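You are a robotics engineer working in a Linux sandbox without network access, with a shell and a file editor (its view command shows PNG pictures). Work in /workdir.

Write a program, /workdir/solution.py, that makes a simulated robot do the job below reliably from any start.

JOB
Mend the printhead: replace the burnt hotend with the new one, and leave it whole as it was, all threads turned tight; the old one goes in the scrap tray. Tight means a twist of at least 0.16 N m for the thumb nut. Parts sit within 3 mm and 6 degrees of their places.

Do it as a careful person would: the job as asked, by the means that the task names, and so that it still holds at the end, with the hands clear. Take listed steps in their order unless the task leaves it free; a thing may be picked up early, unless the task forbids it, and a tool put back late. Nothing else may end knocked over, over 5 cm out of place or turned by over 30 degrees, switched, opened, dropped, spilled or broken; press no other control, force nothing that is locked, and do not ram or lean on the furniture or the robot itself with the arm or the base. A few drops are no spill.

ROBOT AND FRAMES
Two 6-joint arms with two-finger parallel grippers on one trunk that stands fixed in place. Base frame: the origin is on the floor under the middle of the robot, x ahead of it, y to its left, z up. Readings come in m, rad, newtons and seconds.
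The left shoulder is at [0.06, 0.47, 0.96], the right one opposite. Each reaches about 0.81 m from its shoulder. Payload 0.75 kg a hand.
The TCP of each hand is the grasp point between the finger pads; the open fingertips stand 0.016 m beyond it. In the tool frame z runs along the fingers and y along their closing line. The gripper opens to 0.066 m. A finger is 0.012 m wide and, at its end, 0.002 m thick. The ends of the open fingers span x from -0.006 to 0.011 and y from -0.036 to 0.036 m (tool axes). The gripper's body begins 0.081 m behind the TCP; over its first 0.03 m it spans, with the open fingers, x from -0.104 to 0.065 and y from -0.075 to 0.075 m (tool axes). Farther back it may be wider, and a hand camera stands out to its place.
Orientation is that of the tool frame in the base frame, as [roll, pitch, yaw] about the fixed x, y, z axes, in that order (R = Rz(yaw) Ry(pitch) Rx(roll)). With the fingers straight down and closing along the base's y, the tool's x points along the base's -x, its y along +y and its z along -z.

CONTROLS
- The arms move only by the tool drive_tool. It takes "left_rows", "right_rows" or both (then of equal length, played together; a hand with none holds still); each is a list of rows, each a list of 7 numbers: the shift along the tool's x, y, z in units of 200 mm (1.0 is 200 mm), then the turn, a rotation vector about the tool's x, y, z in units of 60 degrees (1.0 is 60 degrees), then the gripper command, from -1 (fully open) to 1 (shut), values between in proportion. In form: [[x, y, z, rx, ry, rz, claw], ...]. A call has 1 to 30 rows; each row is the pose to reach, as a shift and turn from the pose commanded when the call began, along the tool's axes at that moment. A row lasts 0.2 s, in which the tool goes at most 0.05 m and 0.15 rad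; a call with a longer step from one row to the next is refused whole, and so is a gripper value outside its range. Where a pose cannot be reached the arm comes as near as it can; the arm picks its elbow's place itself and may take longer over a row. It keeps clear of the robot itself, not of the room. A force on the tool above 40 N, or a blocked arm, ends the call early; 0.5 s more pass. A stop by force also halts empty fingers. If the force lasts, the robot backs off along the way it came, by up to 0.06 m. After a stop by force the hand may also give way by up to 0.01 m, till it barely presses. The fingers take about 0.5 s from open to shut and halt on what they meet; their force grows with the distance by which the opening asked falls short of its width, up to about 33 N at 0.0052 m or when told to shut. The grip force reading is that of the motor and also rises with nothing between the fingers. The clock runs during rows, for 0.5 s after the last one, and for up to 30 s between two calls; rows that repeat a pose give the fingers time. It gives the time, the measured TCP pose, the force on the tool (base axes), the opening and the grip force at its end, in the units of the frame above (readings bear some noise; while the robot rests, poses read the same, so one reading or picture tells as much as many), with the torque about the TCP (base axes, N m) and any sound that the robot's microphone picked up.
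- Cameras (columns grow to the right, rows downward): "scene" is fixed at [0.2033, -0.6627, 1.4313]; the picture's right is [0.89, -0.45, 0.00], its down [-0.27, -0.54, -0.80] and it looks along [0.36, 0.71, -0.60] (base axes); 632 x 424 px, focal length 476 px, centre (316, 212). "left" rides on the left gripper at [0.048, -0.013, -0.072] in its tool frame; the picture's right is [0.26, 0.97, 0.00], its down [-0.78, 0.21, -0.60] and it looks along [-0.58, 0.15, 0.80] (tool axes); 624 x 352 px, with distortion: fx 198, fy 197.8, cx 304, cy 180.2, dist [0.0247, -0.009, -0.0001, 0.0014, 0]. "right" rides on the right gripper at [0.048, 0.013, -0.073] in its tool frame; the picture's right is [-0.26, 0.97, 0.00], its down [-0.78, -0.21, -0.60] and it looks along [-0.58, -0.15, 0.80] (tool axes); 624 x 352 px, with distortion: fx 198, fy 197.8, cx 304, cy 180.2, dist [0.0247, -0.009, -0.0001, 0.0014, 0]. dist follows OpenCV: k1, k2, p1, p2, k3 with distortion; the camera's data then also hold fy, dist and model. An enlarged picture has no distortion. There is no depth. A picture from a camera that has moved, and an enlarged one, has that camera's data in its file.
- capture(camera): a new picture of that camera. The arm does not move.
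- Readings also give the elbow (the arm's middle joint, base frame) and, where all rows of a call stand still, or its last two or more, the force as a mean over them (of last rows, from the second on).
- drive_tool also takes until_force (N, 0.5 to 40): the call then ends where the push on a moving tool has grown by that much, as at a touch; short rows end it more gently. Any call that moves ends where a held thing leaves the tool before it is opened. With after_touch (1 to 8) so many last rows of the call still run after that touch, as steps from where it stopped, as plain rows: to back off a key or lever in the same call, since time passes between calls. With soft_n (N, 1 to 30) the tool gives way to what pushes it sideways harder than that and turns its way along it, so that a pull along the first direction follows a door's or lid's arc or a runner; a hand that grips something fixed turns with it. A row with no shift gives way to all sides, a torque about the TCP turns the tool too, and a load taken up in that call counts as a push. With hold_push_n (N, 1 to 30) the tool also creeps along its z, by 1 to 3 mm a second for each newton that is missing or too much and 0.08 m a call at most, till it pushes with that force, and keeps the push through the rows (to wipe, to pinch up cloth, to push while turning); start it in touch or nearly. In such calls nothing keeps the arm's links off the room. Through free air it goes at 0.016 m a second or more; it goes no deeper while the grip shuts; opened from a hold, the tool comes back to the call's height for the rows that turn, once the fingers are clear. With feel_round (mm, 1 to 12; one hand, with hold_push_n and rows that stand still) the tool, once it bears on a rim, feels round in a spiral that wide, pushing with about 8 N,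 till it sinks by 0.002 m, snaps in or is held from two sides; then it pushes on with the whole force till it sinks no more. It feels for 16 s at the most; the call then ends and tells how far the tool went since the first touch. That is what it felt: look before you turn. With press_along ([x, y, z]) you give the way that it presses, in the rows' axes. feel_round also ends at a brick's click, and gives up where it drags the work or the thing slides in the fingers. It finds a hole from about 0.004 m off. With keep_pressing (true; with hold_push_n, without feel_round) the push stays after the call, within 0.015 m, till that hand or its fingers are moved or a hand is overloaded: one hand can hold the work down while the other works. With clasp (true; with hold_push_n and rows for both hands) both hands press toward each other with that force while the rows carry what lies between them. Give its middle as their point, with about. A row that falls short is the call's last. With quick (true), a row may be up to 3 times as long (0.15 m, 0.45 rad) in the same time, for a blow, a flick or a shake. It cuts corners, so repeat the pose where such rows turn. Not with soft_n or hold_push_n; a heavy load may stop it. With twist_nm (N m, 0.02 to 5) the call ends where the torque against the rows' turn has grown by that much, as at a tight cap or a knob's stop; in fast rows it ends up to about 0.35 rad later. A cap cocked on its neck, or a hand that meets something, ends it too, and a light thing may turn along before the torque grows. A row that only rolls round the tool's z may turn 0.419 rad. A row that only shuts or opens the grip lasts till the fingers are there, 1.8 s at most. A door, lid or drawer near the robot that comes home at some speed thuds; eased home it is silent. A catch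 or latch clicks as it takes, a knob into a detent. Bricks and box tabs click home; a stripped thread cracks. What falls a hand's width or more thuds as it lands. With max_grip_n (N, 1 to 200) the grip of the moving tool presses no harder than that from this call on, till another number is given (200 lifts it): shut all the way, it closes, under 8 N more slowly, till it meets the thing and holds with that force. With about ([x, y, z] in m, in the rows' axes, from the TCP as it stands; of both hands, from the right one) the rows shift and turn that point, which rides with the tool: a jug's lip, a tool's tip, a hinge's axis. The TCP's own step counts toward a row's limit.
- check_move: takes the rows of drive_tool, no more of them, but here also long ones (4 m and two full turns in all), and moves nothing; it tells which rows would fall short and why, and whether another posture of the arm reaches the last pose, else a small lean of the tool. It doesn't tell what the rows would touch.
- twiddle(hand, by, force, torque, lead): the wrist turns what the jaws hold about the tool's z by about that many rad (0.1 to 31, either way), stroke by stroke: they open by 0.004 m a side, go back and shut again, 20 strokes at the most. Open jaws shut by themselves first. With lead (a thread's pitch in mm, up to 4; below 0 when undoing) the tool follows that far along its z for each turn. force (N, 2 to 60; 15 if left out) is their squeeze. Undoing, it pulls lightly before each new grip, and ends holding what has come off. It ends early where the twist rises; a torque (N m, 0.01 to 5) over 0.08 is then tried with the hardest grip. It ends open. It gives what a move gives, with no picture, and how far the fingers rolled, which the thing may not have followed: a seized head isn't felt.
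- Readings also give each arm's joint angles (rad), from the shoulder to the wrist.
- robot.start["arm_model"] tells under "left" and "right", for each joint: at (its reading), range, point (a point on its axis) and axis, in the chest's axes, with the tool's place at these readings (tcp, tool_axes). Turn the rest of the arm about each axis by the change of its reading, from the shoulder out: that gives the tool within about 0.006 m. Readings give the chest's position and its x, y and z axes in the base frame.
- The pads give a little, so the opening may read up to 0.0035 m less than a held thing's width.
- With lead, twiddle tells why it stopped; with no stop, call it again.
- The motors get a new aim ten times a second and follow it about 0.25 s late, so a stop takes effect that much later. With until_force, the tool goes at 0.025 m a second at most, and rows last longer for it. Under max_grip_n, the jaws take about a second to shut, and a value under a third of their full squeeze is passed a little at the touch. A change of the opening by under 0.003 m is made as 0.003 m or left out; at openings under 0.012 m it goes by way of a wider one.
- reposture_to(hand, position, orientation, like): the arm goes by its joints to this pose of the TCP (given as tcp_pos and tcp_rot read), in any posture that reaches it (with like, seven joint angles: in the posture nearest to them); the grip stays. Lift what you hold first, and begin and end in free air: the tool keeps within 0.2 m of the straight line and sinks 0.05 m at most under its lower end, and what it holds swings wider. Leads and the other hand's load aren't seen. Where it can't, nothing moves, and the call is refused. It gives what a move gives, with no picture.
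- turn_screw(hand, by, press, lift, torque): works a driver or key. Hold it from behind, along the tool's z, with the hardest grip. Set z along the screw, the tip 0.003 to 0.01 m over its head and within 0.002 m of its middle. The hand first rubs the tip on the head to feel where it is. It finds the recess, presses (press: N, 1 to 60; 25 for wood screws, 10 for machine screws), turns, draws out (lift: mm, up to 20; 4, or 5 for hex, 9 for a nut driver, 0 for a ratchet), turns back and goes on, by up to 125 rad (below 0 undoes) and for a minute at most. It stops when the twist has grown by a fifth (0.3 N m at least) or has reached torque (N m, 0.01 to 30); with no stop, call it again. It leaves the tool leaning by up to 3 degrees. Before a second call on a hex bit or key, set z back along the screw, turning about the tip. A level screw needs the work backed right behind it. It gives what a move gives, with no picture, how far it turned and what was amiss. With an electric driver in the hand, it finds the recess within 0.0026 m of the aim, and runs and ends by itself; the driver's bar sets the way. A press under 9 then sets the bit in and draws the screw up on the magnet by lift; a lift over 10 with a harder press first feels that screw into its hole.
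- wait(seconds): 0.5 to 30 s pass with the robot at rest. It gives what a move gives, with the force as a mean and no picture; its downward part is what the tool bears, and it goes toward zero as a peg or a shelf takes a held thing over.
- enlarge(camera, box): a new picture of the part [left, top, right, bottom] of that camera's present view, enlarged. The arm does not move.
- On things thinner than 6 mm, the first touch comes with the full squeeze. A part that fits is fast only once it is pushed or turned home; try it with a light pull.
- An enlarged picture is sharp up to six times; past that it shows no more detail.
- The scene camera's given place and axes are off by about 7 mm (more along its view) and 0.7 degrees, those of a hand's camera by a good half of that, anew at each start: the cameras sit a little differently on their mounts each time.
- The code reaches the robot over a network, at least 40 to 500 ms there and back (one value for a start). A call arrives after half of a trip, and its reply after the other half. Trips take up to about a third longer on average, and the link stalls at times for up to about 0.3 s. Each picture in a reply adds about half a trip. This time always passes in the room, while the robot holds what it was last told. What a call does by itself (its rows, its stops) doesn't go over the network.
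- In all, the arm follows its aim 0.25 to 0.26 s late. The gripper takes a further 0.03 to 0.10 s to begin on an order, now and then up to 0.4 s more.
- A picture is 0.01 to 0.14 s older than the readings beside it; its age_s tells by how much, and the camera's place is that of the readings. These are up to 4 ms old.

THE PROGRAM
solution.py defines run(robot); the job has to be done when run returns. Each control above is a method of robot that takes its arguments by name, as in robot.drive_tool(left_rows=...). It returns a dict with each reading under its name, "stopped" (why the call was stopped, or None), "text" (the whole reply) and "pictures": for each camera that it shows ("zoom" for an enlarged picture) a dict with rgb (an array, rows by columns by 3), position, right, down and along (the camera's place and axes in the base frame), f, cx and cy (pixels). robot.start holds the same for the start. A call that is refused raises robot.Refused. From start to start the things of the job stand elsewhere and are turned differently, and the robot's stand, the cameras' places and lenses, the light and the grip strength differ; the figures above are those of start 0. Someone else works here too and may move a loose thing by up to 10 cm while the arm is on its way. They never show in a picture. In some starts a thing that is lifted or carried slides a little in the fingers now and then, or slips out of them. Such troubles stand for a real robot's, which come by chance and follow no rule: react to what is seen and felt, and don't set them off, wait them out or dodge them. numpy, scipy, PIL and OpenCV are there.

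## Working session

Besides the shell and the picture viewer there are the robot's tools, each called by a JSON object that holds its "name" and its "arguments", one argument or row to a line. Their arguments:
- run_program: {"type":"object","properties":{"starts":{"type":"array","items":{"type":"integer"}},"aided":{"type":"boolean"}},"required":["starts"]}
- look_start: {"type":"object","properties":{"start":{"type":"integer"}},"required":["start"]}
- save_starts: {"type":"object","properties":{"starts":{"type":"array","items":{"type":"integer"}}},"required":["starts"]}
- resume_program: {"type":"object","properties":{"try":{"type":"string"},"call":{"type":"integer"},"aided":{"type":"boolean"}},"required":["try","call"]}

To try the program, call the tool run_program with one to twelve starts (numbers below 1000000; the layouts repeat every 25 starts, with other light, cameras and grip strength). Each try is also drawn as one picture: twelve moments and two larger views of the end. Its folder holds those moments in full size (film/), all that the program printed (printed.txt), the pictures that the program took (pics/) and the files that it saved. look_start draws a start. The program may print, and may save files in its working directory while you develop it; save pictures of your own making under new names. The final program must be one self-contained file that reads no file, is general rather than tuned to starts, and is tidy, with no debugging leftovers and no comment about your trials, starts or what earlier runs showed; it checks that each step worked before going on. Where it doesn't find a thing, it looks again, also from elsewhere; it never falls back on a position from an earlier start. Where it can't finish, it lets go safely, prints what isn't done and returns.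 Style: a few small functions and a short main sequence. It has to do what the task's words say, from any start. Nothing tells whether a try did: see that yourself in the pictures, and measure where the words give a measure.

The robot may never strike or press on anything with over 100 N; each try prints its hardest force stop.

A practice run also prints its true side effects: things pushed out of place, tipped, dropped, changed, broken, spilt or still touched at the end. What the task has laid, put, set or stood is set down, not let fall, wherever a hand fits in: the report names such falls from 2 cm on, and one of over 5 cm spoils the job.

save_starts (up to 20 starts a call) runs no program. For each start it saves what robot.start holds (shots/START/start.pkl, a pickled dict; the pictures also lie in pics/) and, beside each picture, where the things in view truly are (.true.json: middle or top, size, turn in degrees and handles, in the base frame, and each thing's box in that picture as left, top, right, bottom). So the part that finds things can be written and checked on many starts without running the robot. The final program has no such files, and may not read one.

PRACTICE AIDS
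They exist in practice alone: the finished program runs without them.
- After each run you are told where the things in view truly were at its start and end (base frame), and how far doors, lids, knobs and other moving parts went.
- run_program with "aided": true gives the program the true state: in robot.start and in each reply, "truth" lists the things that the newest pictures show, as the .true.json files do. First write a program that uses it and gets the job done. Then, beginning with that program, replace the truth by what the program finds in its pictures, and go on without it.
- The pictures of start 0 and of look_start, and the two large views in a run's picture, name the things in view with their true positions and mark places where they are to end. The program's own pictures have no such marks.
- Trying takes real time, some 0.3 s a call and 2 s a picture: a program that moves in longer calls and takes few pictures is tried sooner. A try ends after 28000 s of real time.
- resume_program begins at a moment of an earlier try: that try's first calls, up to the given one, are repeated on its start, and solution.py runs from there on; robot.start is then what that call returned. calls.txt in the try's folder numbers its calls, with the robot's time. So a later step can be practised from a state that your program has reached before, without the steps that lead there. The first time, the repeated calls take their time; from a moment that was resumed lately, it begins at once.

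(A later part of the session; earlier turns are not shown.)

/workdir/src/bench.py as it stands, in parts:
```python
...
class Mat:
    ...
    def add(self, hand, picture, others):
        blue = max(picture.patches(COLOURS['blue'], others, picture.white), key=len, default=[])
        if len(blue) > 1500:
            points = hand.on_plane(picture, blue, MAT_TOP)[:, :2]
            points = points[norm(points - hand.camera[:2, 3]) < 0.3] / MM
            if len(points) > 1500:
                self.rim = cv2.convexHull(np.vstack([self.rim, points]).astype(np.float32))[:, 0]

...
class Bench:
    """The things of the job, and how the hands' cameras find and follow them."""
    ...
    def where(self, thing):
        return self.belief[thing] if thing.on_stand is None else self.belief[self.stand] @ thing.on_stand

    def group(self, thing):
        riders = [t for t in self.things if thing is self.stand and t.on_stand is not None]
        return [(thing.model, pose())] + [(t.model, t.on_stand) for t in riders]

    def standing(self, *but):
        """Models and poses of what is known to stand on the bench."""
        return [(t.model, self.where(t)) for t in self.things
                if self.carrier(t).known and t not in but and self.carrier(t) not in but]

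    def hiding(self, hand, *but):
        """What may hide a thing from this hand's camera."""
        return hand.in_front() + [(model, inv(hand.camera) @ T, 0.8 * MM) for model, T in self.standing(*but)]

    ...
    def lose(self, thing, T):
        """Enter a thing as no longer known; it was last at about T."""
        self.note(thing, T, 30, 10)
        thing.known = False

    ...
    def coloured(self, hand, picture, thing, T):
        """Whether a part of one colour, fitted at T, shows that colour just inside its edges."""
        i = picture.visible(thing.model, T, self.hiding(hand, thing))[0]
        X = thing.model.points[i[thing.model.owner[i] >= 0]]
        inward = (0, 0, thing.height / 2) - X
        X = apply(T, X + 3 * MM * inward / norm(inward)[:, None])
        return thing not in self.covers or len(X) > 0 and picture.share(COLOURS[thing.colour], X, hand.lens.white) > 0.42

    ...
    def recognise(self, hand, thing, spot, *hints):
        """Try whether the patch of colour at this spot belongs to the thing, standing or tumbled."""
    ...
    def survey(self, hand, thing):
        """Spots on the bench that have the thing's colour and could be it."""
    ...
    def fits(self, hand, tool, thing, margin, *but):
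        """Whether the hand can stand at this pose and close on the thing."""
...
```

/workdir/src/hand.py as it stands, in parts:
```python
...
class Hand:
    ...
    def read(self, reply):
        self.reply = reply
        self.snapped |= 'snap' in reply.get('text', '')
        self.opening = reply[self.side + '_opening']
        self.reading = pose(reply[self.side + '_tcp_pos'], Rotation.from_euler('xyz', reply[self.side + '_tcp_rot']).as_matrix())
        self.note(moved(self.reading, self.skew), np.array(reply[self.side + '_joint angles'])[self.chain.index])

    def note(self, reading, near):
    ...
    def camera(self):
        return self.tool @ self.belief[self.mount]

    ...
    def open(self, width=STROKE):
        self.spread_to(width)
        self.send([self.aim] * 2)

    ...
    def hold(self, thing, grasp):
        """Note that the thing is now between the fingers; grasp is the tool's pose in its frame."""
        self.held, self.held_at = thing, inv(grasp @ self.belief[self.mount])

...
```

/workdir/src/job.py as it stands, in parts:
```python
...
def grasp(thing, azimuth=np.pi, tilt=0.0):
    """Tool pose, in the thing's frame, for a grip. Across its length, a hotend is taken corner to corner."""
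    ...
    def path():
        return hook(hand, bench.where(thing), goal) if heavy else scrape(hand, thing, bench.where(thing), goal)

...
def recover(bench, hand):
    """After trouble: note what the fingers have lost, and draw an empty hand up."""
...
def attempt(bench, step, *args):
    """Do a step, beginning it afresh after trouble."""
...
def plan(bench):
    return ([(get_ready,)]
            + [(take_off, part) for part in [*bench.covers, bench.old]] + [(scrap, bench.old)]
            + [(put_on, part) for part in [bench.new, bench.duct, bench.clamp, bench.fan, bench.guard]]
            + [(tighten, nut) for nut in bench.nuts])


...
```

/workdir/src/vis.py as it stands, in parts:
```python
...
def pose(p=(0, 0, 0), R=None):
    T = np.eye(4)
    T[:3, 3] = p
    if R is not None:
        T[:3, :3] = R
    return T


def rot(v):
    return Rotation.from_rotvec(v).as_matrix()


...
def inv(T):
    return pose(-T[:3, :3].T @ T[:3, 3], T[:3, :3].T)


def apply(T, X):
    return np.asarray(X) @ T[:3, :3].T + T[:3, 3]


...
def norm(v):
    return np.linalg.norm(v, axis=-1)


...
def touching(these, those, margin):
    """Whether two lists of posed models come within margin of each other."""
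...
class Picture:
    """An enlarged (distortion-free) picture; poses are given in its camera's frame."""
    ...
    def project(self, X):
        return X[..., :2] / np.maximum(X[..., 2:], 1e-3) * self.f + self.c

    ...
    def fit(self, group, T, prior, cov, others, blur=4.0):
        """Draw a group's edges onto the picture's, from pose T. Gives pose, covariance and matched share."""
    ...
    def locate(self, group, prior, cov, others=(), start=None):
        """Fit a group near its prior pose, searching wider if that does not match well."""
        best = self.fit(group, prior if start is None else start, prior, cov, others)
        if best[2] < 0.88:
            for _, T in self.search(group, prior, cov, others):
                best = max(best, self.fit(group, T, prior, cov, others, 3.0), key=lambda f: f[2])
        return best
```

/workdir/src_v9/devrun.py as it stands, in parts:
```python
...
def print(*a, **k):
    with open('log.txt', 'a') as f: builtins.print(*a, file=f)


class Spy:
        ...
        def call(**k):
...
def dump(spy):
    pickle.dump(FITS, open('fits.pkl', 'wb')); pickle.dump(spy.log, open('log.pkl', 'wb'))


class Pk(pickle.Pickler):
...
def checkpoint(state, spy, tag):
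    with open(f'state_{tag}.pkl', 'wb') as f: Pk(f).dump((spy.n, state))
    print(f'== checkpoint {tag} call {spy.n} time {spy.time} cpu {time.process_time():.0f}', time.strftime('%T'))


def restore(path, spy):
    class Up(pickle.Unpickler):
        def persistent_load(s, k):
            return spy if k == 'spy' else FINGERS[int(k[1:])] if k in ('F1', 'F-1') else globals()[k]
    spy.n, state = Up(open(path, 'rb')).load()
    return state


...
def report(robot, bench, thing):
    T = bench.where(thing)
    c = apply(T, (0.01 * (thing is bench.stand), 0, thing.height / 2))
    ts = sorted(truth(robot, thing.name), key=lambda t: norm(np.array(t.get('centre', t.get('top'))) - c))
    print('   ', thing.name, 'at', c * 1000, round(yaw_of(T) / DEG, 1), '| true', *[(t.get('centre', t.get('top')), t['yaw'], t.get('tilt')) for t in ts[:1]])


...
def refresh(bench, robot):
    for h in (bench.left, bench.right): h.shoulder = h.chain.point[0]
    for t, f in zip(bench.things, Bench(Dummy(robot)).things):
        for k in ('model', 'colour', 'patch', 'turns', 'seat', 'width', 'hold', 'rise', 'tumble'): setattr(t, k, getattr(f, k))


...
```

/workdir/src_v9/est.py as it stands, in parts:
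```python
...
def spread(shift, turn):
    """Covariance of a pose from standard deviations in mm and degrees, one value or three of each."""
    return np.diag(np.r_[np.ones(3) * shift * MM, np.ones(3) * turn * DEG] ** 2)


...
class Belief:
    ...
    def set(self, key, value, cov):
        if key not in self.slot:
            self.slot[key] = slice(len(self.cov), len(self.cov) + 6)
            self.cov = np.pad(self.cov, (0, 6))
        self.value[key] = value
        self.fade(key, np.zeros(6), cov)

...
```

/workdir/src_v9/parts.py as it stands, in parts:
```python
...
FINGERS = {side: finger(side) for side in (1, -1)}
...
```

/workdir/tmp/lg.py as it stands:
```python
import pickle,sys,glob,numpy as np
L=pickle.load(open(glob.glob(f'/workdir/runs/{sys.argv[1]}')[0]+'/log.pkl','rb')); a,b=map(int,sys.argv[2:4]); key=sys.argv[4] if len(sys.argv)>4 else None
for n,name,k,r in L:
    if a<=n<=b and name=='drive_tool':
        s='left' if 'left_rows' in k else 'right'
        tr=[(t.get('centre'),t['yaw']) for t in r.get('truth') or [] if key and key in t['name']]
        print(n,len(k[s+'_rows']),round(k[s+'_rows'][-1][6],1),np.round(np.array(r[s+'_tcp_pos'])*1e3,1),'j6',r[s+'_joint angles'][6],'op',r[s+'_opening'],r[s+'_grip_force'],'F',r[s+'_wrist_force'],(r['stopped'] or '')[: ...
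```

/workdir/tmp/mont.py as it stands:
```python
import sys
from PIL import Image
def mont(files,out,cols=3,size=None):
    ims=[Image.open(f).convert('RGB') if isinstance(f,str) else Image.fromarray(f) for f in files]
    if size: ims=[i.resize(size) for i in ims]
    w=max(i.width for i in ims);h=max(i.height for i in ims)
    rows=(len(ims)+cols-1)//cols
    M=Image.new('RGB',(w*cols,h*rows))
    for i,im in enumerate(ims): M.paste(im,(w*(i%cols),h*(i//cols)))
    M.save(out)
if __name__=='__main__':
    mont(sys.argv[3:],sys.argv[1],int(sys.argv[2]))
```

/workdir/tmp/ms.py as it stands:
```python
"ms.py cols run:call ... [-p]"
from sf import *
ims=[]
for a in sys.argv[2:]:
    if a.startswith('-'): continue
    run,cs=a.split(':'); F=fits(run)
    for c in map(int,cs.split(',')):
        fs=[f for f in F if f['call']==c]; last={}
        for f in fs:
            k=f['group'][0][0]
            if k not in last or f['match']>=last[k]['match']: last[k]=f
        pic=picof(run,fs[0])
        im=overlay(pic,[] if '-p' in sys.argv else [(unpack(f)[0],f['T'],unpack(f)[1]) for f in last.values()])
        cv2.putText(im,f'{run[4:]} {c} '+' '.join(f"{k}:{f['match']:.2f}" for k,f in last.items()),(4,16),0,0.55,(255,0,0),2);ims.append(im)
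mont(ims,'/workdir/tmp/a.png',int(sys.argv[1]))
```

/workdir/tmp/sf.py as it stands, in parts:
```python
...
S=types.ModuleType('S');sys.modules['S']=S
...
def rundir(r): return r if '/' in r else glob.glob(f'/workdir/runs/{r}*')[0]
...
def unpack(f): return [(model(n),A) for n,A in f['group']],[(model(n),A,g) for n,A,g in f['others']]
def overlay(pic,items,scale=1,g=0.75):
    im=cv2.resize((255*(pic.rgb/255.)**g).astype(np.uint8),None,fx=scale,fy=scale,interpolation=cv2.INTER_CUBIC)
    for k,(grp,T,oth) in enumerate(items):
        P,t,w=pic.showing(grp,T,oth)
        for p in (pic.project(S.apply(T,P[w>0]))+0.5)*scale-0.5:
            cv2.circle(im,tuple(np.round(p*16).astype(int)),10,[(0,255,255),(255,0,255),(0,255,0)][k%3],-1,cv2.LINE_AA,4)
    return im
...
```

```bash
cd /workdir; cat > src/x18.py <<'E'


def main(robot):
    bench, first = restore(RESUME, robot); refresh(bench, robot)
    hand = bench.left; hand.read(robot.start); hand.aim = hand.q.copy(); hand.claw = 1.0
    part = bench.things[PART]
    bench.lose(part, bench.where(part)); hand.hold(part, grasp(part))
    recover(bench, hand)
    for k, (step, *args) in list(enumerate(plan(bench)))[first:LAST]:
        print(f'=== {k} {step.__name__}', *[a.name for a in args])
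        attempt(bench, step, *args)
        for a in args: report(robot, bench, a)
        checkpoint((bench, k + 1), robot, k + 1)
    builtins.print('DONE', robot.n, robot.time)
_sv2 = Bench.survey
def _s2(self, hand, thing):
    with open(f'sur_{hand.robot.n + 1}.pkl', 'wb') as f: Pk(f).dump((hand.robot.n, (self, dict(part=self.things.index(thing), truth=hand.robot.truth))))
    return _sv2(self, hand, thing)
Bench.survey = _s2
E
cat > src/cfg.py <<'E'

RESUME, LAST, PART = '/workdir/runs/049_start105/state_2.pkl', 3, 3
E
./b.sh src/devrun.py src/x18.py src/cfg.py; cat tmp/rum.py
```

```text
"rum.py run surcall call,call.. : replay rummage offline"
from sf import *
import time
def load(run,k):
    class Up(pickle.Unpickler):
        def persistent_load(s,k): return None if k=='spy' else S.FINGERS[int(k[1:])] if k in('F1','F-1') else getattr(S,k)
    n,(b,x)=Up(open(rundir(run)+f'/sur_{k}.pkl','rb')).load(); return b,x
run=sys.argv[1]; F=fits(run); L={l[0]:l for l in pickle.load(open(rundir(run)+'/log.pkl','rb'))}; ims=[]
for c in map(int,sys.argv[3].split(',')):
    b,x=load(run,sys.argv[2]); part=b.things[x['part']]; h=b.left
    pic=picof(run,[f for f in F if f['call']==c][0])
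    h.read(L[max(k for k in L if k<c and L[k][1]=='drive_tool')][3]); h.note(pic.given@S.inv(h.given_mount),h.q)
    h.photo=lambda *a:pic
    b.revisit=lambda hand,thing,*a:b.look(hand,thing)
    t=time.time(); r=b.rummage(h,part,0)
    T=b.where(part)
    print(c,r,round(time.time()-t,1),S.apply(T,(0,0,part.height/2))*1e3,round(np.degrees(np.arccos(T[2,2]))),[(t['centre'],t['tilt']) for t in x['truth'] if part.name.split()[-1] in t['name']])
    ims.append(overlay(pic,[([(part.model,np.eye(4))],S.inv(h.camera)@T,b.hiding(h,part))]))
mont(ims,'/workdir/tmp/a.png',2)
```

{"name": "resume_program", "arguments": {
  "try": "047_start105",
  "call": 121,
  "aided": true
}}

```text
start 105: the program ran to its end; ended at 792 s after 182 calls; force stops 2, the hardest at 51 N; side effects: none; picture: runs/050_start105/film.png
truly, at the start (base frame, m): print head stand middle [0.565, 0.281, 0.782], turned -99.0 degrees; new hotend middle [0.663, 0.072, 0.76], turned 92.0 degrees; clamp plate middle [0.566, 0.291, 0.788], turned -99.0 degrees; heat sink fan middle [0.566, 0.291, 0.799], turned -99.0 degrees; fan guard middle [0.566, 0.291, 0.811], turned -99.0 degrees; air duct middle [0.572, 0.33, 0.776], turned -99.0 degrees; thumb nut middle [0.583, 0.268, 0.821], turned -99.0 degrees; thumb nut middle [0.55, 0.314, 0.821], turned -99.0 degrees; scrap tray top [0.663, -0.31, 0.752], turned -90.0 degrees; print head board middle [0.593, -0.115, 0.744], turned -90.0 degrees
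truly, at the end (base frame, m): print head stand middle [0.564, 0.278, 0.782], turned -98.0 degrees; new hotend middle [0.663, 0.072, 0.76], turned 92.0 degrees; clamp plate middle [0.565, 0.288, 0.788], turned -98.0 degrees; heat sink fan middle [0.565, 0.288, 0.799], turned -98.0 degrees; fan guard middle [0.566, 0.288, 0.811], turned -98.0 degrees; air duct middle [0.572, 0.327, 0.777], turned -99.0 degrees; thumb nut middle [0.444, 0.313, 0.746], turned -161.0 degrees; thumb nut middle [0.429, 0.408, 0.746], turned -128.0 degrees; scrap tray top [0.663, -0.31, 0.752], turned -90.0 degrees; scrap tray middle [0.663, -0.31, 0.763], turned -90.0 degrees; print head board middle [0.593, -0.115, 0.744], turned -90.0 degrees; print head leaflet middle [0.862, -0.1, 0.873], turned -90.0 degrees
DONE 261 791.4
```

```bash
cd /workdir; cut -c1-230 runs/050_start105/log.txt | head -120
```

```text
> recover call 79 t=0 left
=== 2 take_off thumb nut
  match 83 stand 0.95 [1.38 0.46 0.78] [-0.02 -0.16  0.24] f=462
  inspect 83 thumb nut 0.60 None
  survey 85 thumb nut [array([539., 321., 764.])]
  recognise 86 thumb nut [539. 321. 764.] False False [([0.444, 0.313, 0.746], 0), ([0.531, 0.322, 0.765], 165)]
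  survey 88 thumb nut [array([535., 324., 764.])]
  recognise 89 thumb nut [535. 324. 764.] False False [([0.444, 0.313, 0.746], 0), ([0.531, 0.322, 0.765], 165)]
  survey 91 thumb nut []
  survey 93 thumb nut [array([539., 316., 764.])]
  recognise 94 thumb nut [539. 316. 764.] False False [([0.444, 0.313, 0.746], 0), ([0.531, 0.322, 0.765], 165)]
  survey 96 thumb nut [array([567., 237., 794.])]
  recognise 97 thumb nut [567. 237. 794.] False False [([0.444, 0.313, 0.746], 0), ([0.531, 0.322, 0.765], 165)]
  survey 99 thumb nut [array([540., 322., 764.]), array([568., 236., 794.])]
  recognise 100 thumb nut [540. 322. 764.] False False [([0.444, 0.313, 0.746], 0), ([0.531, 0.322, 0.765], 165)]
  recognise 101 thumb nut [568. 236. 794.] False False [([0.444, 0.313, 0.746], 0), ([0.531, 0.322, 0.765], 165)]
  match 103 thumb nut 0.97 [-1.38 -1.58 -1.63] [ 0.01  0.18 -0.16] f=906
  match 105 stand 0.93 [2.02 1.47 1.99] [-0.02 -0.25  0.24] f=534
  recognise 107 thumb nut [538. 320. 768.] False False [([0.444, 0.313, 0.746], 0), ([0.531, 0.322, 0.765], 165)]
  match 109 stand 0.94 [-0.52  0.46  0.07] [0.01 0.12 0.1 ] f=408
  inspect 109 thumb nut 0.48 None
  survey 111 thumb nut [array([566., 238., 794.]), array([538., 322., 764.])]
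  recognise 112 thumb nut [538. 322. 764.] False False [([0.444, 0.313, 0.746], 0), ([0.531, 0.322, 0.765], 165)]
  recognise 113 thumb nut [566. 238. 794.] False False [([0.444, 0.313, 0.746], 0), ([0.531, 0.322, 0.765], 165)]
  survey 115 thumb nut [array([566., 237., 794.]), array([538., 322., 764.])]
  recognise 116 thumb nut [538. 322. 764.] False False [([0.444, 0.313, 0.746], 0), ([0.531, 0.322, 0.765], 165)]
  recognise 117 thumb nut [566. 237. 794.] False False [([0.444, 0.313, 0.746], 0), ([0.531, 0.322, 0.765], 165)]
  survey 119 thumb nut [array([566., 236., 794.])]
  recognise 120 thumb nut [566. 236. 794.] False False [([0.444, 0.313, 0.746], 0), ([0.531, 0.322, 0.765], 165)]
  survey 122 thumb nut []
  survey 124 thumb nut [array([540., 327., 764.]), array([568., 241., 794.])]
  recognise 125 thumb nut [540. 327. 764.] False False [([0.444, 0.313, 0.746], 0), ([0.531, 0.322, 0.765], 165)]
  recognise 126 thumb nut [568. 241. 794.] False False [([0.444, 0.313, 0.746], 0), ([0.531, 0.322, 0.765], 165)]
  survey 128 thumb nut []
  match 130 thumb nut 0.98 [-0.93 -0.78 -1.62] [ 0.01  0.18 -0.06] f=900
  match 132 stand 0.97 [0.9  1.24 2.35] [-0.08 -0.13  0.21] f=428
  match 134 thumb nut 0.93 [ 0.19 -0.22  0.85] [-0.05 -1.35 -0.16] f=900
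  match 136 thumb nut 0.99 [-0.93  1.58 -2.93] [-0.1  -0.06 -0.57] f=900
  match 138 thumb nut 0.86 [ 0.06 -0.32  0.49] [-0.79 -0.86  0.34] f=906
  recognise 138 thumb nut [539. 320. 767.] True 14 [([0.444, 0.313, 0.746], 0), ([0.531, 0.322, 0.765], 165)]
> rake call 138 t=449.8 left thumb nut
  match 140 thumb nut 0.89 [ 0.41 -0.53  0.66] [-0.53 -0.07 -0.19] f=905
  match 145 stand 0.94 [ 1.13 -0.31  1.1 ] [ 0.01 -0.07 -0.04] f=458
  inspect 145 thumb nut 0.63 None
  survey 147 thumb nut [array([539., 322., 764.])]
  recognise 148 thumb nut [539. 322. 764.] False False [([0.444, 0.313, 0.746], 0), ([0.531, 0.322, 0.765], 165)]
  survey 150 thumb nut [array([536., 326., 764.])]
  recognise 151 thumb nut [536. 326. 764.] False False [([0.444, 0.313, 0.746], 0), ([0.531, 0.322, 0.765], 165)]
  survey 153 thumb nut []
  survey 155 thumb nut [array([567., 233., 794.]), array([539., 317., 764.])]
  recognise 156 thumb nut [539. 317. 764.] False False [([0.444, 0.313, 0.746], 0), ([0.531, 0.322, 0.765], 165)]
  match 157 thumb nut 0.80 [ 3.94 -8.72 -8.01] [ 0.11  0.27 -0.32] f=841
  match 159 thumb nut 0.95 [16.01 -2.08 -1.13] [ 0.39  3.64 -3.94] f=900
  match 161 thumb nut 0.94 [ 5.68 -2.65  3.84] [-0.38 -1.29  0.15] f=906
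  recognise 161 thumb nut [567. 233. 794.] True 135 [([0.444, 0.313, 0.746], 0), ([0.531, 0.322, 0.765], 165)]
> pick_up call 161 t=502.0 left thumb nut
  match 163 thumb nut 0.76 [-2.25 -0.41 -4.23] [ 0.04  0.99 -0.38] f=904
  match 165 thumb nut 0.77 [-0.2  -0.63 -1.59] [-0.04  0.12 -0.01] f=893
> recover call 169 t=547.5 left
> recover call 171 t=551.1 right
Trying again: the fingers did not close on the thumb nut.
  match 175 stand 0.94 [ 0.29 -0.12  0.34] [0.01 0.07 0.03] f=476
  inspect 175 thumb nut 0.61 None
  survey 177 thumb nut [array([539., 322., 764.])]
  match 178 thumb nut 0.98 [-0.39  0.28 -2.89] [-1.2  -7.57  0.49] f=908
  match 180 thumb nut 0.99 [0.04 1.64 0.2 ] [-0.7  -0.73  0.45] f=900
  match 182 thumb nut 1.00 [-0.86 -1.19  0.48] [-0.44 -0.19  0.11] f=906
  recognise 182 thumb nut [539. 322. 764.] True 167 [([0.444, 0.313, 0.746], 0), ([0.531, 0.322, 0.765], 165)]
> pick_up call 182 t=568.6 left thumb nut
  match 184 thumb nut 1.00 [ 0.09  0.55 -0.58] [-0.08 -0.2   0.2 ] f=906
  match 186 thumb nut 1.00 [-0.21  0.38  0.31] [-0.11 -0.37  0.15] f=893
  # 190 ['stopped in row 5 (left hand): the force on the tool passed its limit at 51 N (the readings are from after the stop); the commanded pose is now the measured one']
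> recover call 190 t=603.5 left
> recover call 193 t=608.9 right
Trying again: stopped in row 5 (left hand): the force on the tool passed its limit at 51 N (the readings are from after the stop); the commanded pose is now the measured one.
> pick_up call 195 t=611.0 left thumb nut
  match 197 thumb nut 1.00 [ 0.27 -0.09  0.08] [ 0.03 -0.14 -0.1 ] f=899
  match 199 thumb nut 0.99 [0.07 0.6  0.32] [-0.03 -0.16  0.14] f=893
  # 201 ['stopped in row 6 (left hand): the force on the tool passed its limit at 40 N (the readings are from after the stop); the commanded pose is now the measured one']
> recover call 201 t=643.1 left
> recover call 204 t=648.5 right
Trying again: stopped in row 6 (left hand): the force on the tool passed its limit at 40 N (the readings are from after the stop); the commanded pose is now the measured one.
> pick_up call 206 t=650.6 left thumb nut
  match 208 thumb nut 1.00 [ 0.15 -0.07 -0.11] [ 0.16 -0.1  -0.1 ] f=898
  match 210 thumb nut 1.00 [0.22 0.13 0.26] [-0.04 -0.11 -0.  ] f=904
  # 216 ['heard: pop']
  load 218 thumb nut 1.00 [ 0.23  0.2  -0.4 ] [-0.1   0.35 -0.  ] open 0.0221
> set_down call 218 t=690.8 left
  load 220 thumb nut 1.00 [ 0.06  0.06 -0.05] [-0.04  0.81  0.  ] open 0.0221
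  match 224 thumb nut 0.98 [-0.37 -1.32 -0.83] [ 0.01  0.1  -0.06] f=893
> pick_up call 224 t=703.3 left thumb nut
  match 226 thumb nut 1.00 [-0.22  0.25 -1.43] [ 0.07  0.11 -0.16] f=890
  match 228 thumb nut 1.00 [ 0.2  -0.03 -0.39] [ 0.02  0.03 -0.14] f=890
  load 235 thumb nut 1.00 [ 0.19  0.21 -0.35] [-0.11  0.56 -0.11] open 0.0221
> set_down call 235 t=734.3 left
  load 238 thumb nut 1.00 [-0.31 -0.05  0.07] [ 0.02 -1.02  0.01] open 0.0221
  match 242 thumb nut 1.00 [ 0.83 -1.28  1.  ] [-0.1  -0.13 -0.03] f=862
> pick_up call 242 t=749.0 left thumb nut
  match 244 thumb nut 0.99 [-0.95  0.44 -0.83] [0.01 0.15 0.36] f=902
  match 246 thumb nut 0.99 [-0.12  0.39 -0.42] [0.02 0.05 0.13] f=890
  load 254 thumb nut 1.00 [0.31 0.   0.15] [0.   0.04 0.  ] open 0.0221
> set_down call 254 t=777.6 left
  load 257 thumb nut 0.99 [ 0.04 -0.03  0.05] [-0.02  0.02  0.03] open 0.0221
  match 261 thumb nut 0.99 [-0.02  0.4   1.27] [ 0.03 -0.06 -0.05] f=906
    thumb nut at [435.55 407.26 746.51] 39.9 | true ([0.429, 0.408, 0.746], -128.0, 0)
== checkpoint 3 call 261 time 791.4 cpu 517 15:01:20
```

```bash
cd /workdir/tmp; cat > rec.py <<'E'
"rec.py run surcall call,call.. : replay recognise offline"
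from sf import *
import time,json
def load(run,k):
    class Up(pickle.Unpickler):
        def persistent_load(s,k): return None if k=='spy' else S.FINGERS[int(k[1:])] if k in('F1','F-1') else getattr(S,k)
    n,(b,x)=Up(open(rundir(run)+f'/sur_{k}.pkl','rb')).load(); return b,x
def pics(run):
    d=rundir(run); L=pickle.load(open(d+'/log.pkl','rb'))
    calls=[l[0] for l in L if l[1]=='enlarge']; js=sorted(glob.glob(d+'/pics/*_zoom.json'),key=lambda s:int(s.split('/')[-1].split('_')[0]))[-len(calls):]
    return dict(zip(calls,js)),{l[0]:l for l in L}
def pic_at(j):
    return S.Picture(dict(json.load(open(j)),rgb=np.array(Image.open(j[:-4]+'png').convert('RGB'))))
def setup(run,sur,c):
    P,L=pics(run); b,x=load(run,sur); part=b.things[x['part']]; h=b.left
    sp=pic_at(P[sur]); h.note(sp.given@S.inv(h.given_mount),h.q); h.photo=lambda *a:sp
    spots=b.survey(h,part)
    pic=pic_at(P[c]); h.photo=lambda *a:pic
    mid=lambda s: np.linalg.norm(pic.project(S.apply(S.inv(h.camera),s))-pic.size/2)
    return b,h,part,pic,min(spots,key=mid),x
if __name__=='__main__':
    run=sys.argv[1]; ims=[]
    for a in sys.argv[2].split(','):
        sur,c=map(int,a.split(':'))
        b,h,part,pic,spot,x=setup(run,sur,c)
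        b.revisit=lambda *a:None
        log=[]; cr=S.Bench.credible
        def cred(hand,picture,thing,T):
            r=cr(b,hand,picture,thing,T); log.append((r,T)); return r
        b.credible=cred
        t=time.time(); r=b.recognise(h,part,spot); T=b.where(part)
        print(c,r,round(time.time()-t,1),'spot',spot*1e3,S.apply(T,(0,0,part.height/2))*1e3,round(np.degrees(np.arccos(T[2,2]))))
        seen=set()
        for ok,A in log:
            W=h.camera@A; m=pic.fit([(part.model,np.eye(4))],A,A,S.spread(.1,.1),b.hiding(h,part),1)[2]
            key=(ok,round(m,1),round(np.degrees(np.arccos(W[2,2]))/10))
            if key not in seen and m>0.6: print('    ',ok,round(m,2),S.apply(W,(0,0,part.height/2))*1e3,round(np.degrees(np.arccos(W[2,2]))),'col',b.coloured(h,pic,part,A),'sunk',S.touching([(part.model,W)],b.standing(part),-3e-3))
            seen.add(key)
        ims.append(overlay(pic,[([(part.model,np.eye(4))],S.inv(h.camera)@T,b.hiding(h,part)),(b.group(b.stand),S.inv(h.camera)@b.belief[b.stand],[])][1-r:]))
    mont(ims,'/workdir/tmp/a.png',2)
E
OMP_NUM_THREADS=1 python3 rec.py 050_start105 85:86,88:89,93:94,99:100,155:157,177:178
```

```text
86 False 1.0 spot [538.51 320.91 764.  ] [526.8  330.48 842.69] 1
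     False 1.0 [537.76 318.23 759.34] 1 col True sunk True
     False 1.0 [539.4  317.17 756.61] 13 col True sunk True
     False 1.0 [540.27 317.53 756.84] 20 col True sunk True
     False 1.0 [539.43 317.58 758.73] 161 col True sunk True
     False 1.0 [539.06 317.39 758.08] 170 col True sunk True
89 False 0.3 spot [534.75 323.76 764.  ] [526.8  330.48 842.69] 1
     False 0.97 [537.47 318.22 760.  ] 1 col True sunk True
94 False 0.7 spot [539.15 315.71 764.  ] [526.8  330.48 842.69] 1
     False 0.73 [539.65 315.62 760.63] 1 col True sunk True
     False 0.79 [539.44 315.8  760.79] 2 col True sunk True
     False 0.85 [541.3  315.97 758.24] 153 col True sunk True
     False 0.82 [541.8  309.21 752.67] 97 col True sunk True
100 False 1.4 spot [540.29 322.03 764.  ] [526.8  330.48 842.69] 1
     False 0.76 [539.64 320.93 758.31] 2 col True sunk True
     False 0.72 [540.18 321.92 757.08] 2 col True sunk True
     False 0.95 [548.13 325.46 751.46] 49 col True sunk True
     False 0.73 [542.58 323.65 754.41] 14 col True sunk True
     False 0.85 [539.92 328.98 750.14] 40 col True sunk True
     False 0.8 [540.55 321.06 758.19] 14 col True sunk True
157 False 0.7 spot [538.51 317.14 764.  ] [538.74 320.76 764.28] 14
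     False 0.8 [538.93 317.18 760.15] 1 col True sunk True
     False 0.61 [543.25 313.13 753.26] 36 col True sunk True
     False 0.66 [541.31 315.04 756.43] 27 col True sunk True
     False 0.76 [541.23 313.59 755.83] 25 col True sunk True
     False 0.79 [537.69 309.8  763.66] 98 col True sunk True
178 False 1.3 spot [538.57 321.86 764.  ] [564.86 292.08 839.16] 135
     False 0.96 [537.99 320.18 754.57] 1 col True sunk True
     False 0.95 [538.73 320.67 754.05] 8 col True sunk True
     False 0.95 [538.42 319.99 753.66] 5 col True sunk True
```

View /workdir/tmp/a.png

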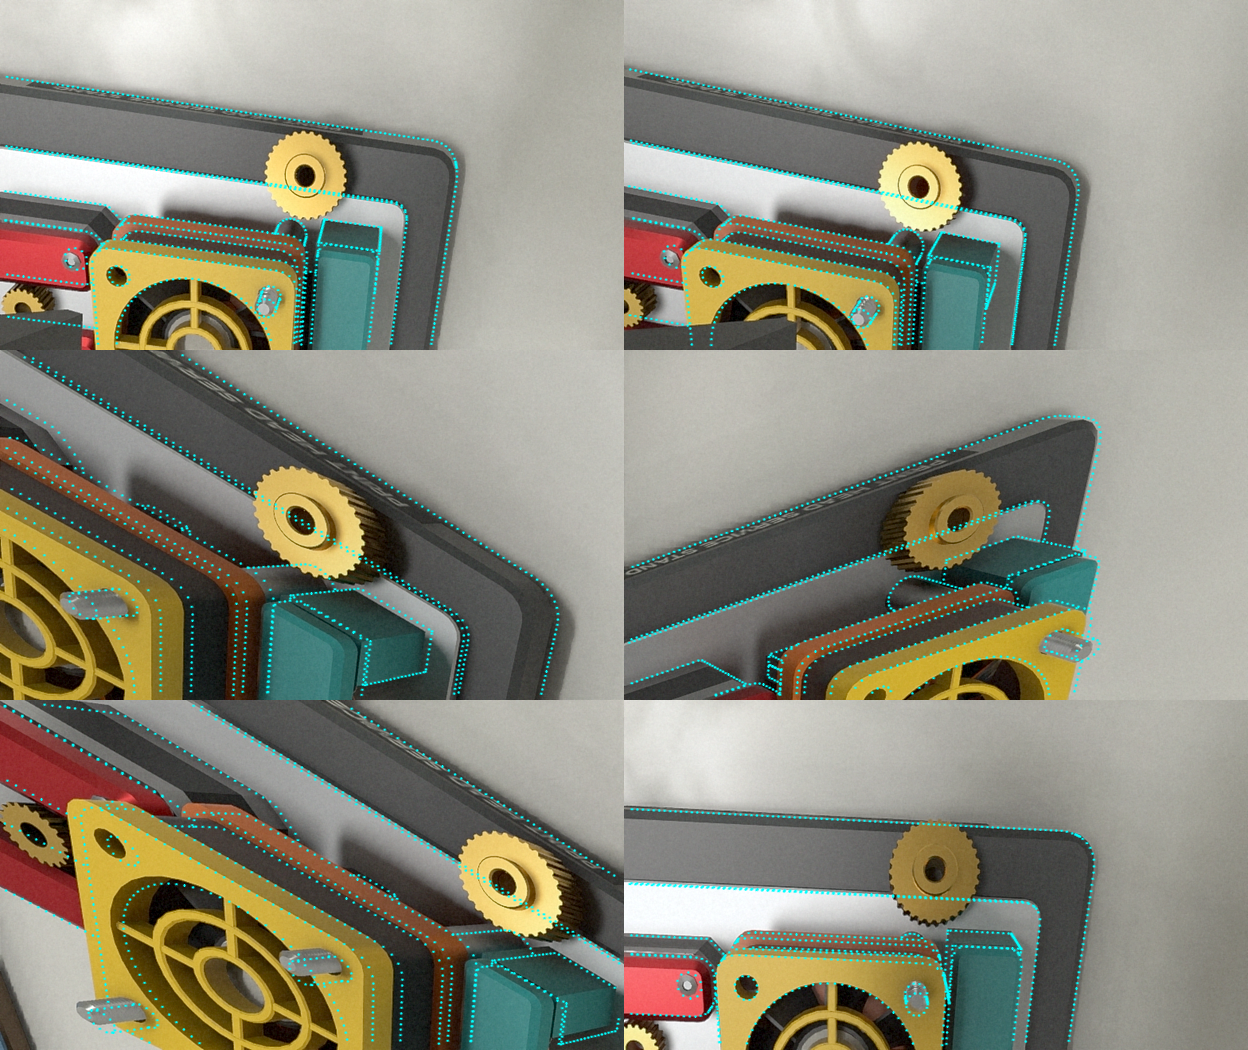

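```bash
cd /workdir/tmp; OMP_NUM_THREADS=1 python3 ms.py 3 050_start105:134,138,140,157,159,161,163,165,178,186,199,210; python3 lg.py 050_start105 183 217 nut | cut -c1-260
```

```text
183 9 -0.5 [531.  321.5 839.4] j6 -0.112 op 0.0477 0.1 F [4.8, -0.7, -1.0]  ([0.444, 0.313, 0.746], -161.0) ([0.531, 0.322, 0.765], 134.0)
185 9 -0.5 [531.7 321.1 793.8] j6 -0.112 op 0.0476 0.0 F [-4.9, 1.1, 6.1]  ([0.444, 0.313, 0.746], -161.0) ([0.531, 0.322, 0.765], 134.0)
187 5 -0.5 [531.8 321.2 793.9] j6 -0.106 op 0.0475 0.0 F [-2.7, -0.3, 4.6]  ([0.444, 0.313, 0.746], -161.0) ([0.531, 0.322, 0.765], 134.0)
188 5 -0.5 [531.9 321.6 792.8] j6 -0.106 op 0.0473 0.1 F [-7.7, 1.3, 10.5]  ([0.444, 0.313, 0.746], -161.0) ([0.531, 0.322, 0.765], 134.0)
189 5 -0.5 [531.6 321.5 792.9] j6 -0.112 op 0.0475 0.1 F [-5.8, 2.2, 7.0]  ([0.444, 0.313, 0.746], -161.0) ([0.531, 0.322, 0.765], 134.0)
190 7 -0.5 [532.2 321.3 792.7] j6 -0.105 op 0.0476 0.1 F [-1.8, -0.2, 4.1] stopped in row 5 (left hand): the force on the too ([0.444, 0.313, 0.746], -161.0) ([0.531, 0.322, 0.765], 134.0)
191 2 -0.8 [532.7 320.4 793. ] j6 -0.108 op 0.0596 0.0 F [0.7, -0.3, 0.6]  ([0.444, 0.313, 0.746], -161.0) ([0.532, 0.322, 0.765], 134.0)
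192 10 -0.8 [532.2 321.8 876.7] j6 -0.117 op 0.0596 0.1 F [-5.8, 2.2, -2.3]  ([0.444, 0.313, 0.746], -161.0) ([0.532, 0.322, 0.765], 134.0)
193 2 -1.0 [532.1 321.1 876.9] j6 -0.12 op 0.0656 0.1 F [-5.2, 1.0, -2.0]  ([0.444, 0.313, 0.746], -161.0) ([0.532, 0.322, 0.765], 134.0)
194 2 -1.0 [ 589.9 -320.8  991.5] j6 -0.045 op 0.066 0.1 F [0.3, 0.0, -0.9]  ([0.444, 0.313, 0.746], -161.0) ([0.532, 0.322, 0.765], 134.0)
195 2 -1.0 [ 589.9 -320.8  991.5] j6 -0.045 op 0.066 0.0 F [0.3, 0.2, -0.1]  ([0.444, 0.313, 0.746], -161.0) ([0.532, 0.322, 0.765], 134.0)
196 6 -0.5 [532.8 323.2 835.7] j6 -0.127 op 0.0476 0.0 F [2.7, -1.1, -1.2]  ([0.444, 0.313, 0.746], -161.0) ([0.532, 0.322, 0.765], 134.0)
198 8 -0.5 [532.  321.5 792.3] j6 -0.126 op 0.0475 0.1 F [1.2, -1.8, 6.9]  ([0.444, 0.313, 0.746], -161.0) ([0.532, 0.322, 0.765], 134.0)
200 5 -0.5 [532.1 321.3 792.4] j6 -0.119 op 0.0475 0.1 F [0.8, -1.0, 5.8]  ([0.444, 0.313, 0.746], -161.0) ([0.532, 0.322, 0.765], 134.0)
201 7 -0.5 [533.  321.  792.4] j6 -0.089 op 0.0474 0.1 F [-2.3, 0.0, 6.8] stopped in row 6 (left hand): the force on the too ([0.444, 0.313, 0.746], -161.0) ([0.532, 0.322, 0.765], 134.0)
202 2 -0.8 [532.9 320.4 792.7] j6 -0.093 op 0.0594 0.1 F [1.6, -0.3, 1.5]  ([0.444, 0.313, 0.746], -161.0) ([0.532, 0.323, 0.765], 134.0)
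203 10 -0.8 [529.7 322.3 875.8] j6 -0.105 op 0.0594 0.1 F [-6.6, 2.7, -1.0]  ([0.444, 0.313, 0.746], -161.0) ([0.532, 0.323, 0.765], 134.0)
204 2 -1.0 [530.4 322.2 876.5] j6 -0.099 op 0.066 0.0 F [-4.1, 1.4, -1.6]  ([0.444, 0.313, 0.746], -161.0) ([0.532, 0.323, 0.765], 134.0)
205 2 -1.0 [ 589.9 -320.8  991.5] j6 -0.045 op 0.066 0.1 F [0.4, -0.8, 0.1]  ([0.444, 0.313, 0.746], -161.0) ([0.532, 0.323, 0.765], 134.0)
206 2 -1.0 [ 589.9 -320.8  991.5] j6 -0.045 op 0.066 0.1 F [0.0, -0.1, -0.3]  ([0.444, 0.313, 0.746], -161.0) ([0.532, 0.323, 0.765], 134.0)
207 6 -0.5 [530.2 324.3 834. ] j6 -0.129 op 0.048 0.1 F [-1.2, 0.0, -1.5]  ([0.444, 0.313, 0.746], -161.0) ([0.532, 0.323, 0.765], 134.0)
209 8 -0.5 [531.3 323.2 788.2] j6 -0.12 op 0.048 0.1 F [-1.3, 0.4, -1.6]  ([0.444, 0.313, 0.746], -161.0) ([0.532, 0.323, 0.765], 134.0)
211 5 -0.5 [531.8 322.  790.5] j6 -0.12 op 0.048 0.1 F [2.3, -0.3, -1.0]  ([0.444, 0.313, 0.746], -161.0) ([0.532, 0.323, 0.765], 134.0)
212 5 -0.5 [530.8 323.2 788.3] j6 -0.105 op 0.048 0.1 F [1.4, -0.7, -0.7]  ([0.444, 0.313, 0.746], -161.0) ([0.532, 0.323, 0.765], 134.0)
213 5 -0.5 [531.4 322.3 790.1] j6 -0.103 op 0.048 0.1 F [-1.0, -0.2, -0.5]  ([0.444, 0.313, 0.746], -161.0) ([0.532, 0.323, 0.765], 134.0)
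214 6 -0.5 [531.8 323.1 773.9] j6 -0.112 op 0.0481 0.5 F [0.2, -0.8, -0.8]  ([0.444, 0.313, 0.746], -161.0) ([0.532, 0.323, 0.765], 134.0)
215 5 -0.5 [532.2 323.  774.9] j6 -0.115 op 0.0481 0.3 F [-2.7, 1.5, -0.8]  ([0.444, 0.313, 0.746], -161.0) ([0.532, 0.323, 0.765], 134.0)
216 2 1.0 [532.3 323.5 775. ] j6 -0.113 op 0.0221 31.8 F [-0.7, 0.5, -0.3]  ([0.444, 0.313, 0.746], -161.0) ([0.531, 0.324, 0.766], 137.0)
217 6 1.0 [531.2 324.3 782.1] j6 -0.119 op 0.0221 32.2 F [0.5, 0.6, -2.3]  ([0.444, 0.313, 0.746], -161.0) ([0.53, 0.325, 0.773], 137.0)
```

View /workdir/tmp/a.png

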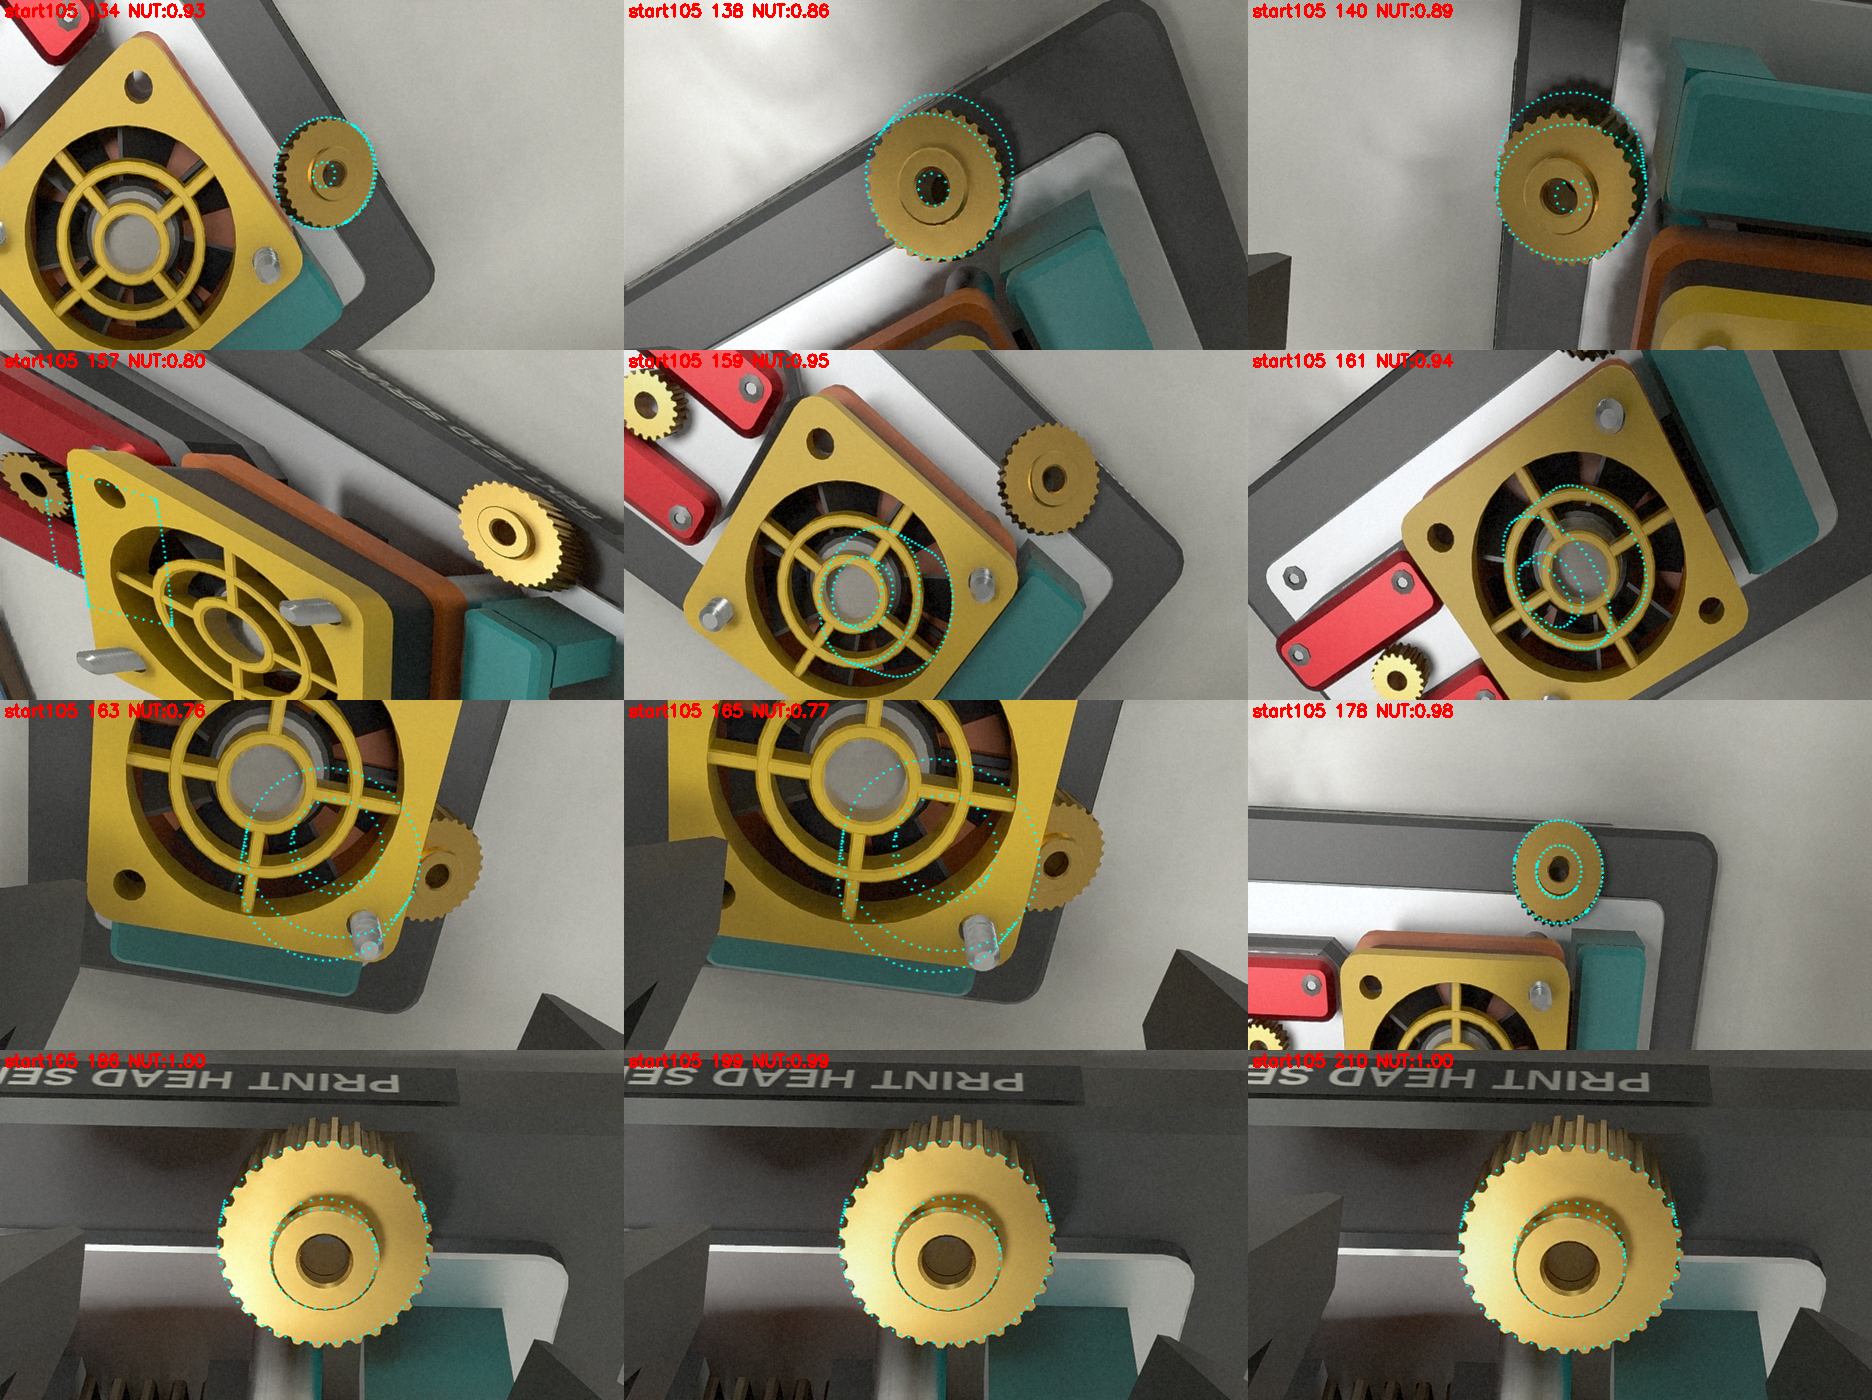

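```bash
cd /workdir; cp -r src src_v10; ls runs/04[0-9]*/fits.pkl runs/05*/fits.pkl | wc -l; ls runs/*/sur_*.pkl | cut -d/ -f2 | uniq -c; cd tmp; cat > col.py <<'E'
from rec import *
import os
out=[]
runs=sorted(os.path.dirname(p) for p in glob.glob('/workdir/runs/04[3-9]*/fits.pkl')+glob.glob('/workdir/runs/05*/fits.pkl'))[int(sys.argv[1])::2]
for d in runs:
    try: P,L=pics(d); F=fits(d)
    except Exception as e: print(d,e); continue
    best={}
    for f in F:
        if f['group'][0][0]=='NUT' and f['match']>0.7: best[f['call']]=f
    for c,f in list(best.items())[:30]:
        if c not in P: continue
        pic=pic_at(P[c])
        if not np.allclose(pic.given[:3,3],f['data']['position'],atol=1e-5): continue
        T=f['T']; over=T@S.pose((0,0,.016),S.rot((np.pi,0,0)))
        front=max((T,over),key=lambda A:S.inv(A)[2,3]); cos=S.inv(front)[2,3]/np.linalg.norm(S.inv(front)[:3,3])
        oth=unpack(f)[1]
        a=pic.fit([(S.COLLAR,np.eye(4))],front,front,S.spread(.4,.5),(),2)[2]
        b=pic.locate([(S.COLLAR,np.eye(4))],front,S.spread(1,1),oth)[2]
        out.append((d,c,P[c],front is T,cos,T[2,3],f['match'],a,b))
pickle.dump(out,open(f'col{sys.argv[1]}.pkl','wb'))
E
export OMP_NUM_THREADS=1; time (timeout 400 python3 col.py 0 & timeout 400 python3 col.py 1; wait)
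python3 - <<'E'
import pickle,numpy as np
o=pickle.load(open('col0.pkl','rb'))+pickle.load(open('col1.pkl','rb'))
for plain in (True,False):
    x=np.array([r[4:] for r in o if r[3]==plain and r[4]>0.5]); print(plain,len(x)); print(' old',np.histogram(x[:,3],np.arange(0,1.11,.1))[0]); print(' new',np.histogram(x[:,4],np.arange(0,1.11,.1))[0]); print(' match',np.histogram(x[:,2],np.arange(.7,1.03,.025))[0])
for r in o:
    if r[4]>0.5 and (r[3] and r[8]>0.4 or not r[3] and r[8]<0.8): print(r[0][14:],r[1],r[3],np.round(r[4:],2))
E
```

```text
50
     21 042_start41
     11 042_start42
     21 042_start43
     21 042_start44
      9 042_start45
     10 042_start46
      3 042_start47
      3 042_start49
     21 044_start42
     14 045_start42
     47 045_start43
     48 045_start44
     28 045_start45
     29 045_start46
     37 045_start47
     17 045_start49
     21 046_start51
     30 046_start53
      7 046_start54
     21 046_start55
     23 046_start56
     27 046_start57
     28 046_start59
     17 046_start60
     17 050_start105
True 195
 old [164  14   3   4   1   2   0   3   3   0   1]
 new [ 15 121  36   7   1   4   1   3   5   1   1]
 match [  2   1   0   1   1   0   4   3   4  17  31 124   7]
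False 41
 old [ 0  0  0  2  0  2  0  3  8 20  6]
 new [ 0  0  0  0  0  3  1  0  4 27  6]
 match [ 0  0  2  0  0  0  0  0  1  2  0 34  2]
045_start47 86 True [0.99 0.25 0.86 1.   1.  ]
045_start47 823 True [0.92 0.13 0.98 0.89 0.89]
045_start47 825 True [0.91 0.11 0.97 0.88 0.9 ]
045_start47 832 True [0.88 0.1  0.96 0.75 0.83]
045_start47 834 True [0.88 0.1  0.92 0.77 0.82]
045_start47 838 True [0.88 0.1  0.94 0.83 0.85]
045_start47 843 True [0.94 0.13 0.86 0.6  0.79]
045_start42 650 True [0.99 0.14 0.7  0.39 0.54]
046_start57 101 True [0.56 0.17 0.91 0.45 0.59]
046_start57 103 True [0.52 0.17 0.82 0.52 0.52]
046_start57 393 True [0.5  0.22 0.79 0.3  0.59]
046_start57 441 True [0.57 0.23 0.74 0.32 0.44]
050_start105 134 True [1.   0.23 0.93 0.38 0.67]
050_start105 136 True [0.96 0.16 0.99 0.29 0.78]
050_start105 138 True [0.91 0.16 0.86 0.71 0.86]
050_start105 140 True [0.88 0.15 0.89 0.16 0.76]
050_start105 159 False [0.75 0.16 0.95 0.58 0.66]
050_start105 161 False [0.61 0.15 0.94 0.53 0.55]
050_start105 163 False [0.91 0.12 0.76 0.37 0.59]
050_start105 165 False [0.93 0.1  0.77 0.31 0.52]
real	0m47.612s
user	1m9.380s
sys	0m3.610s
```

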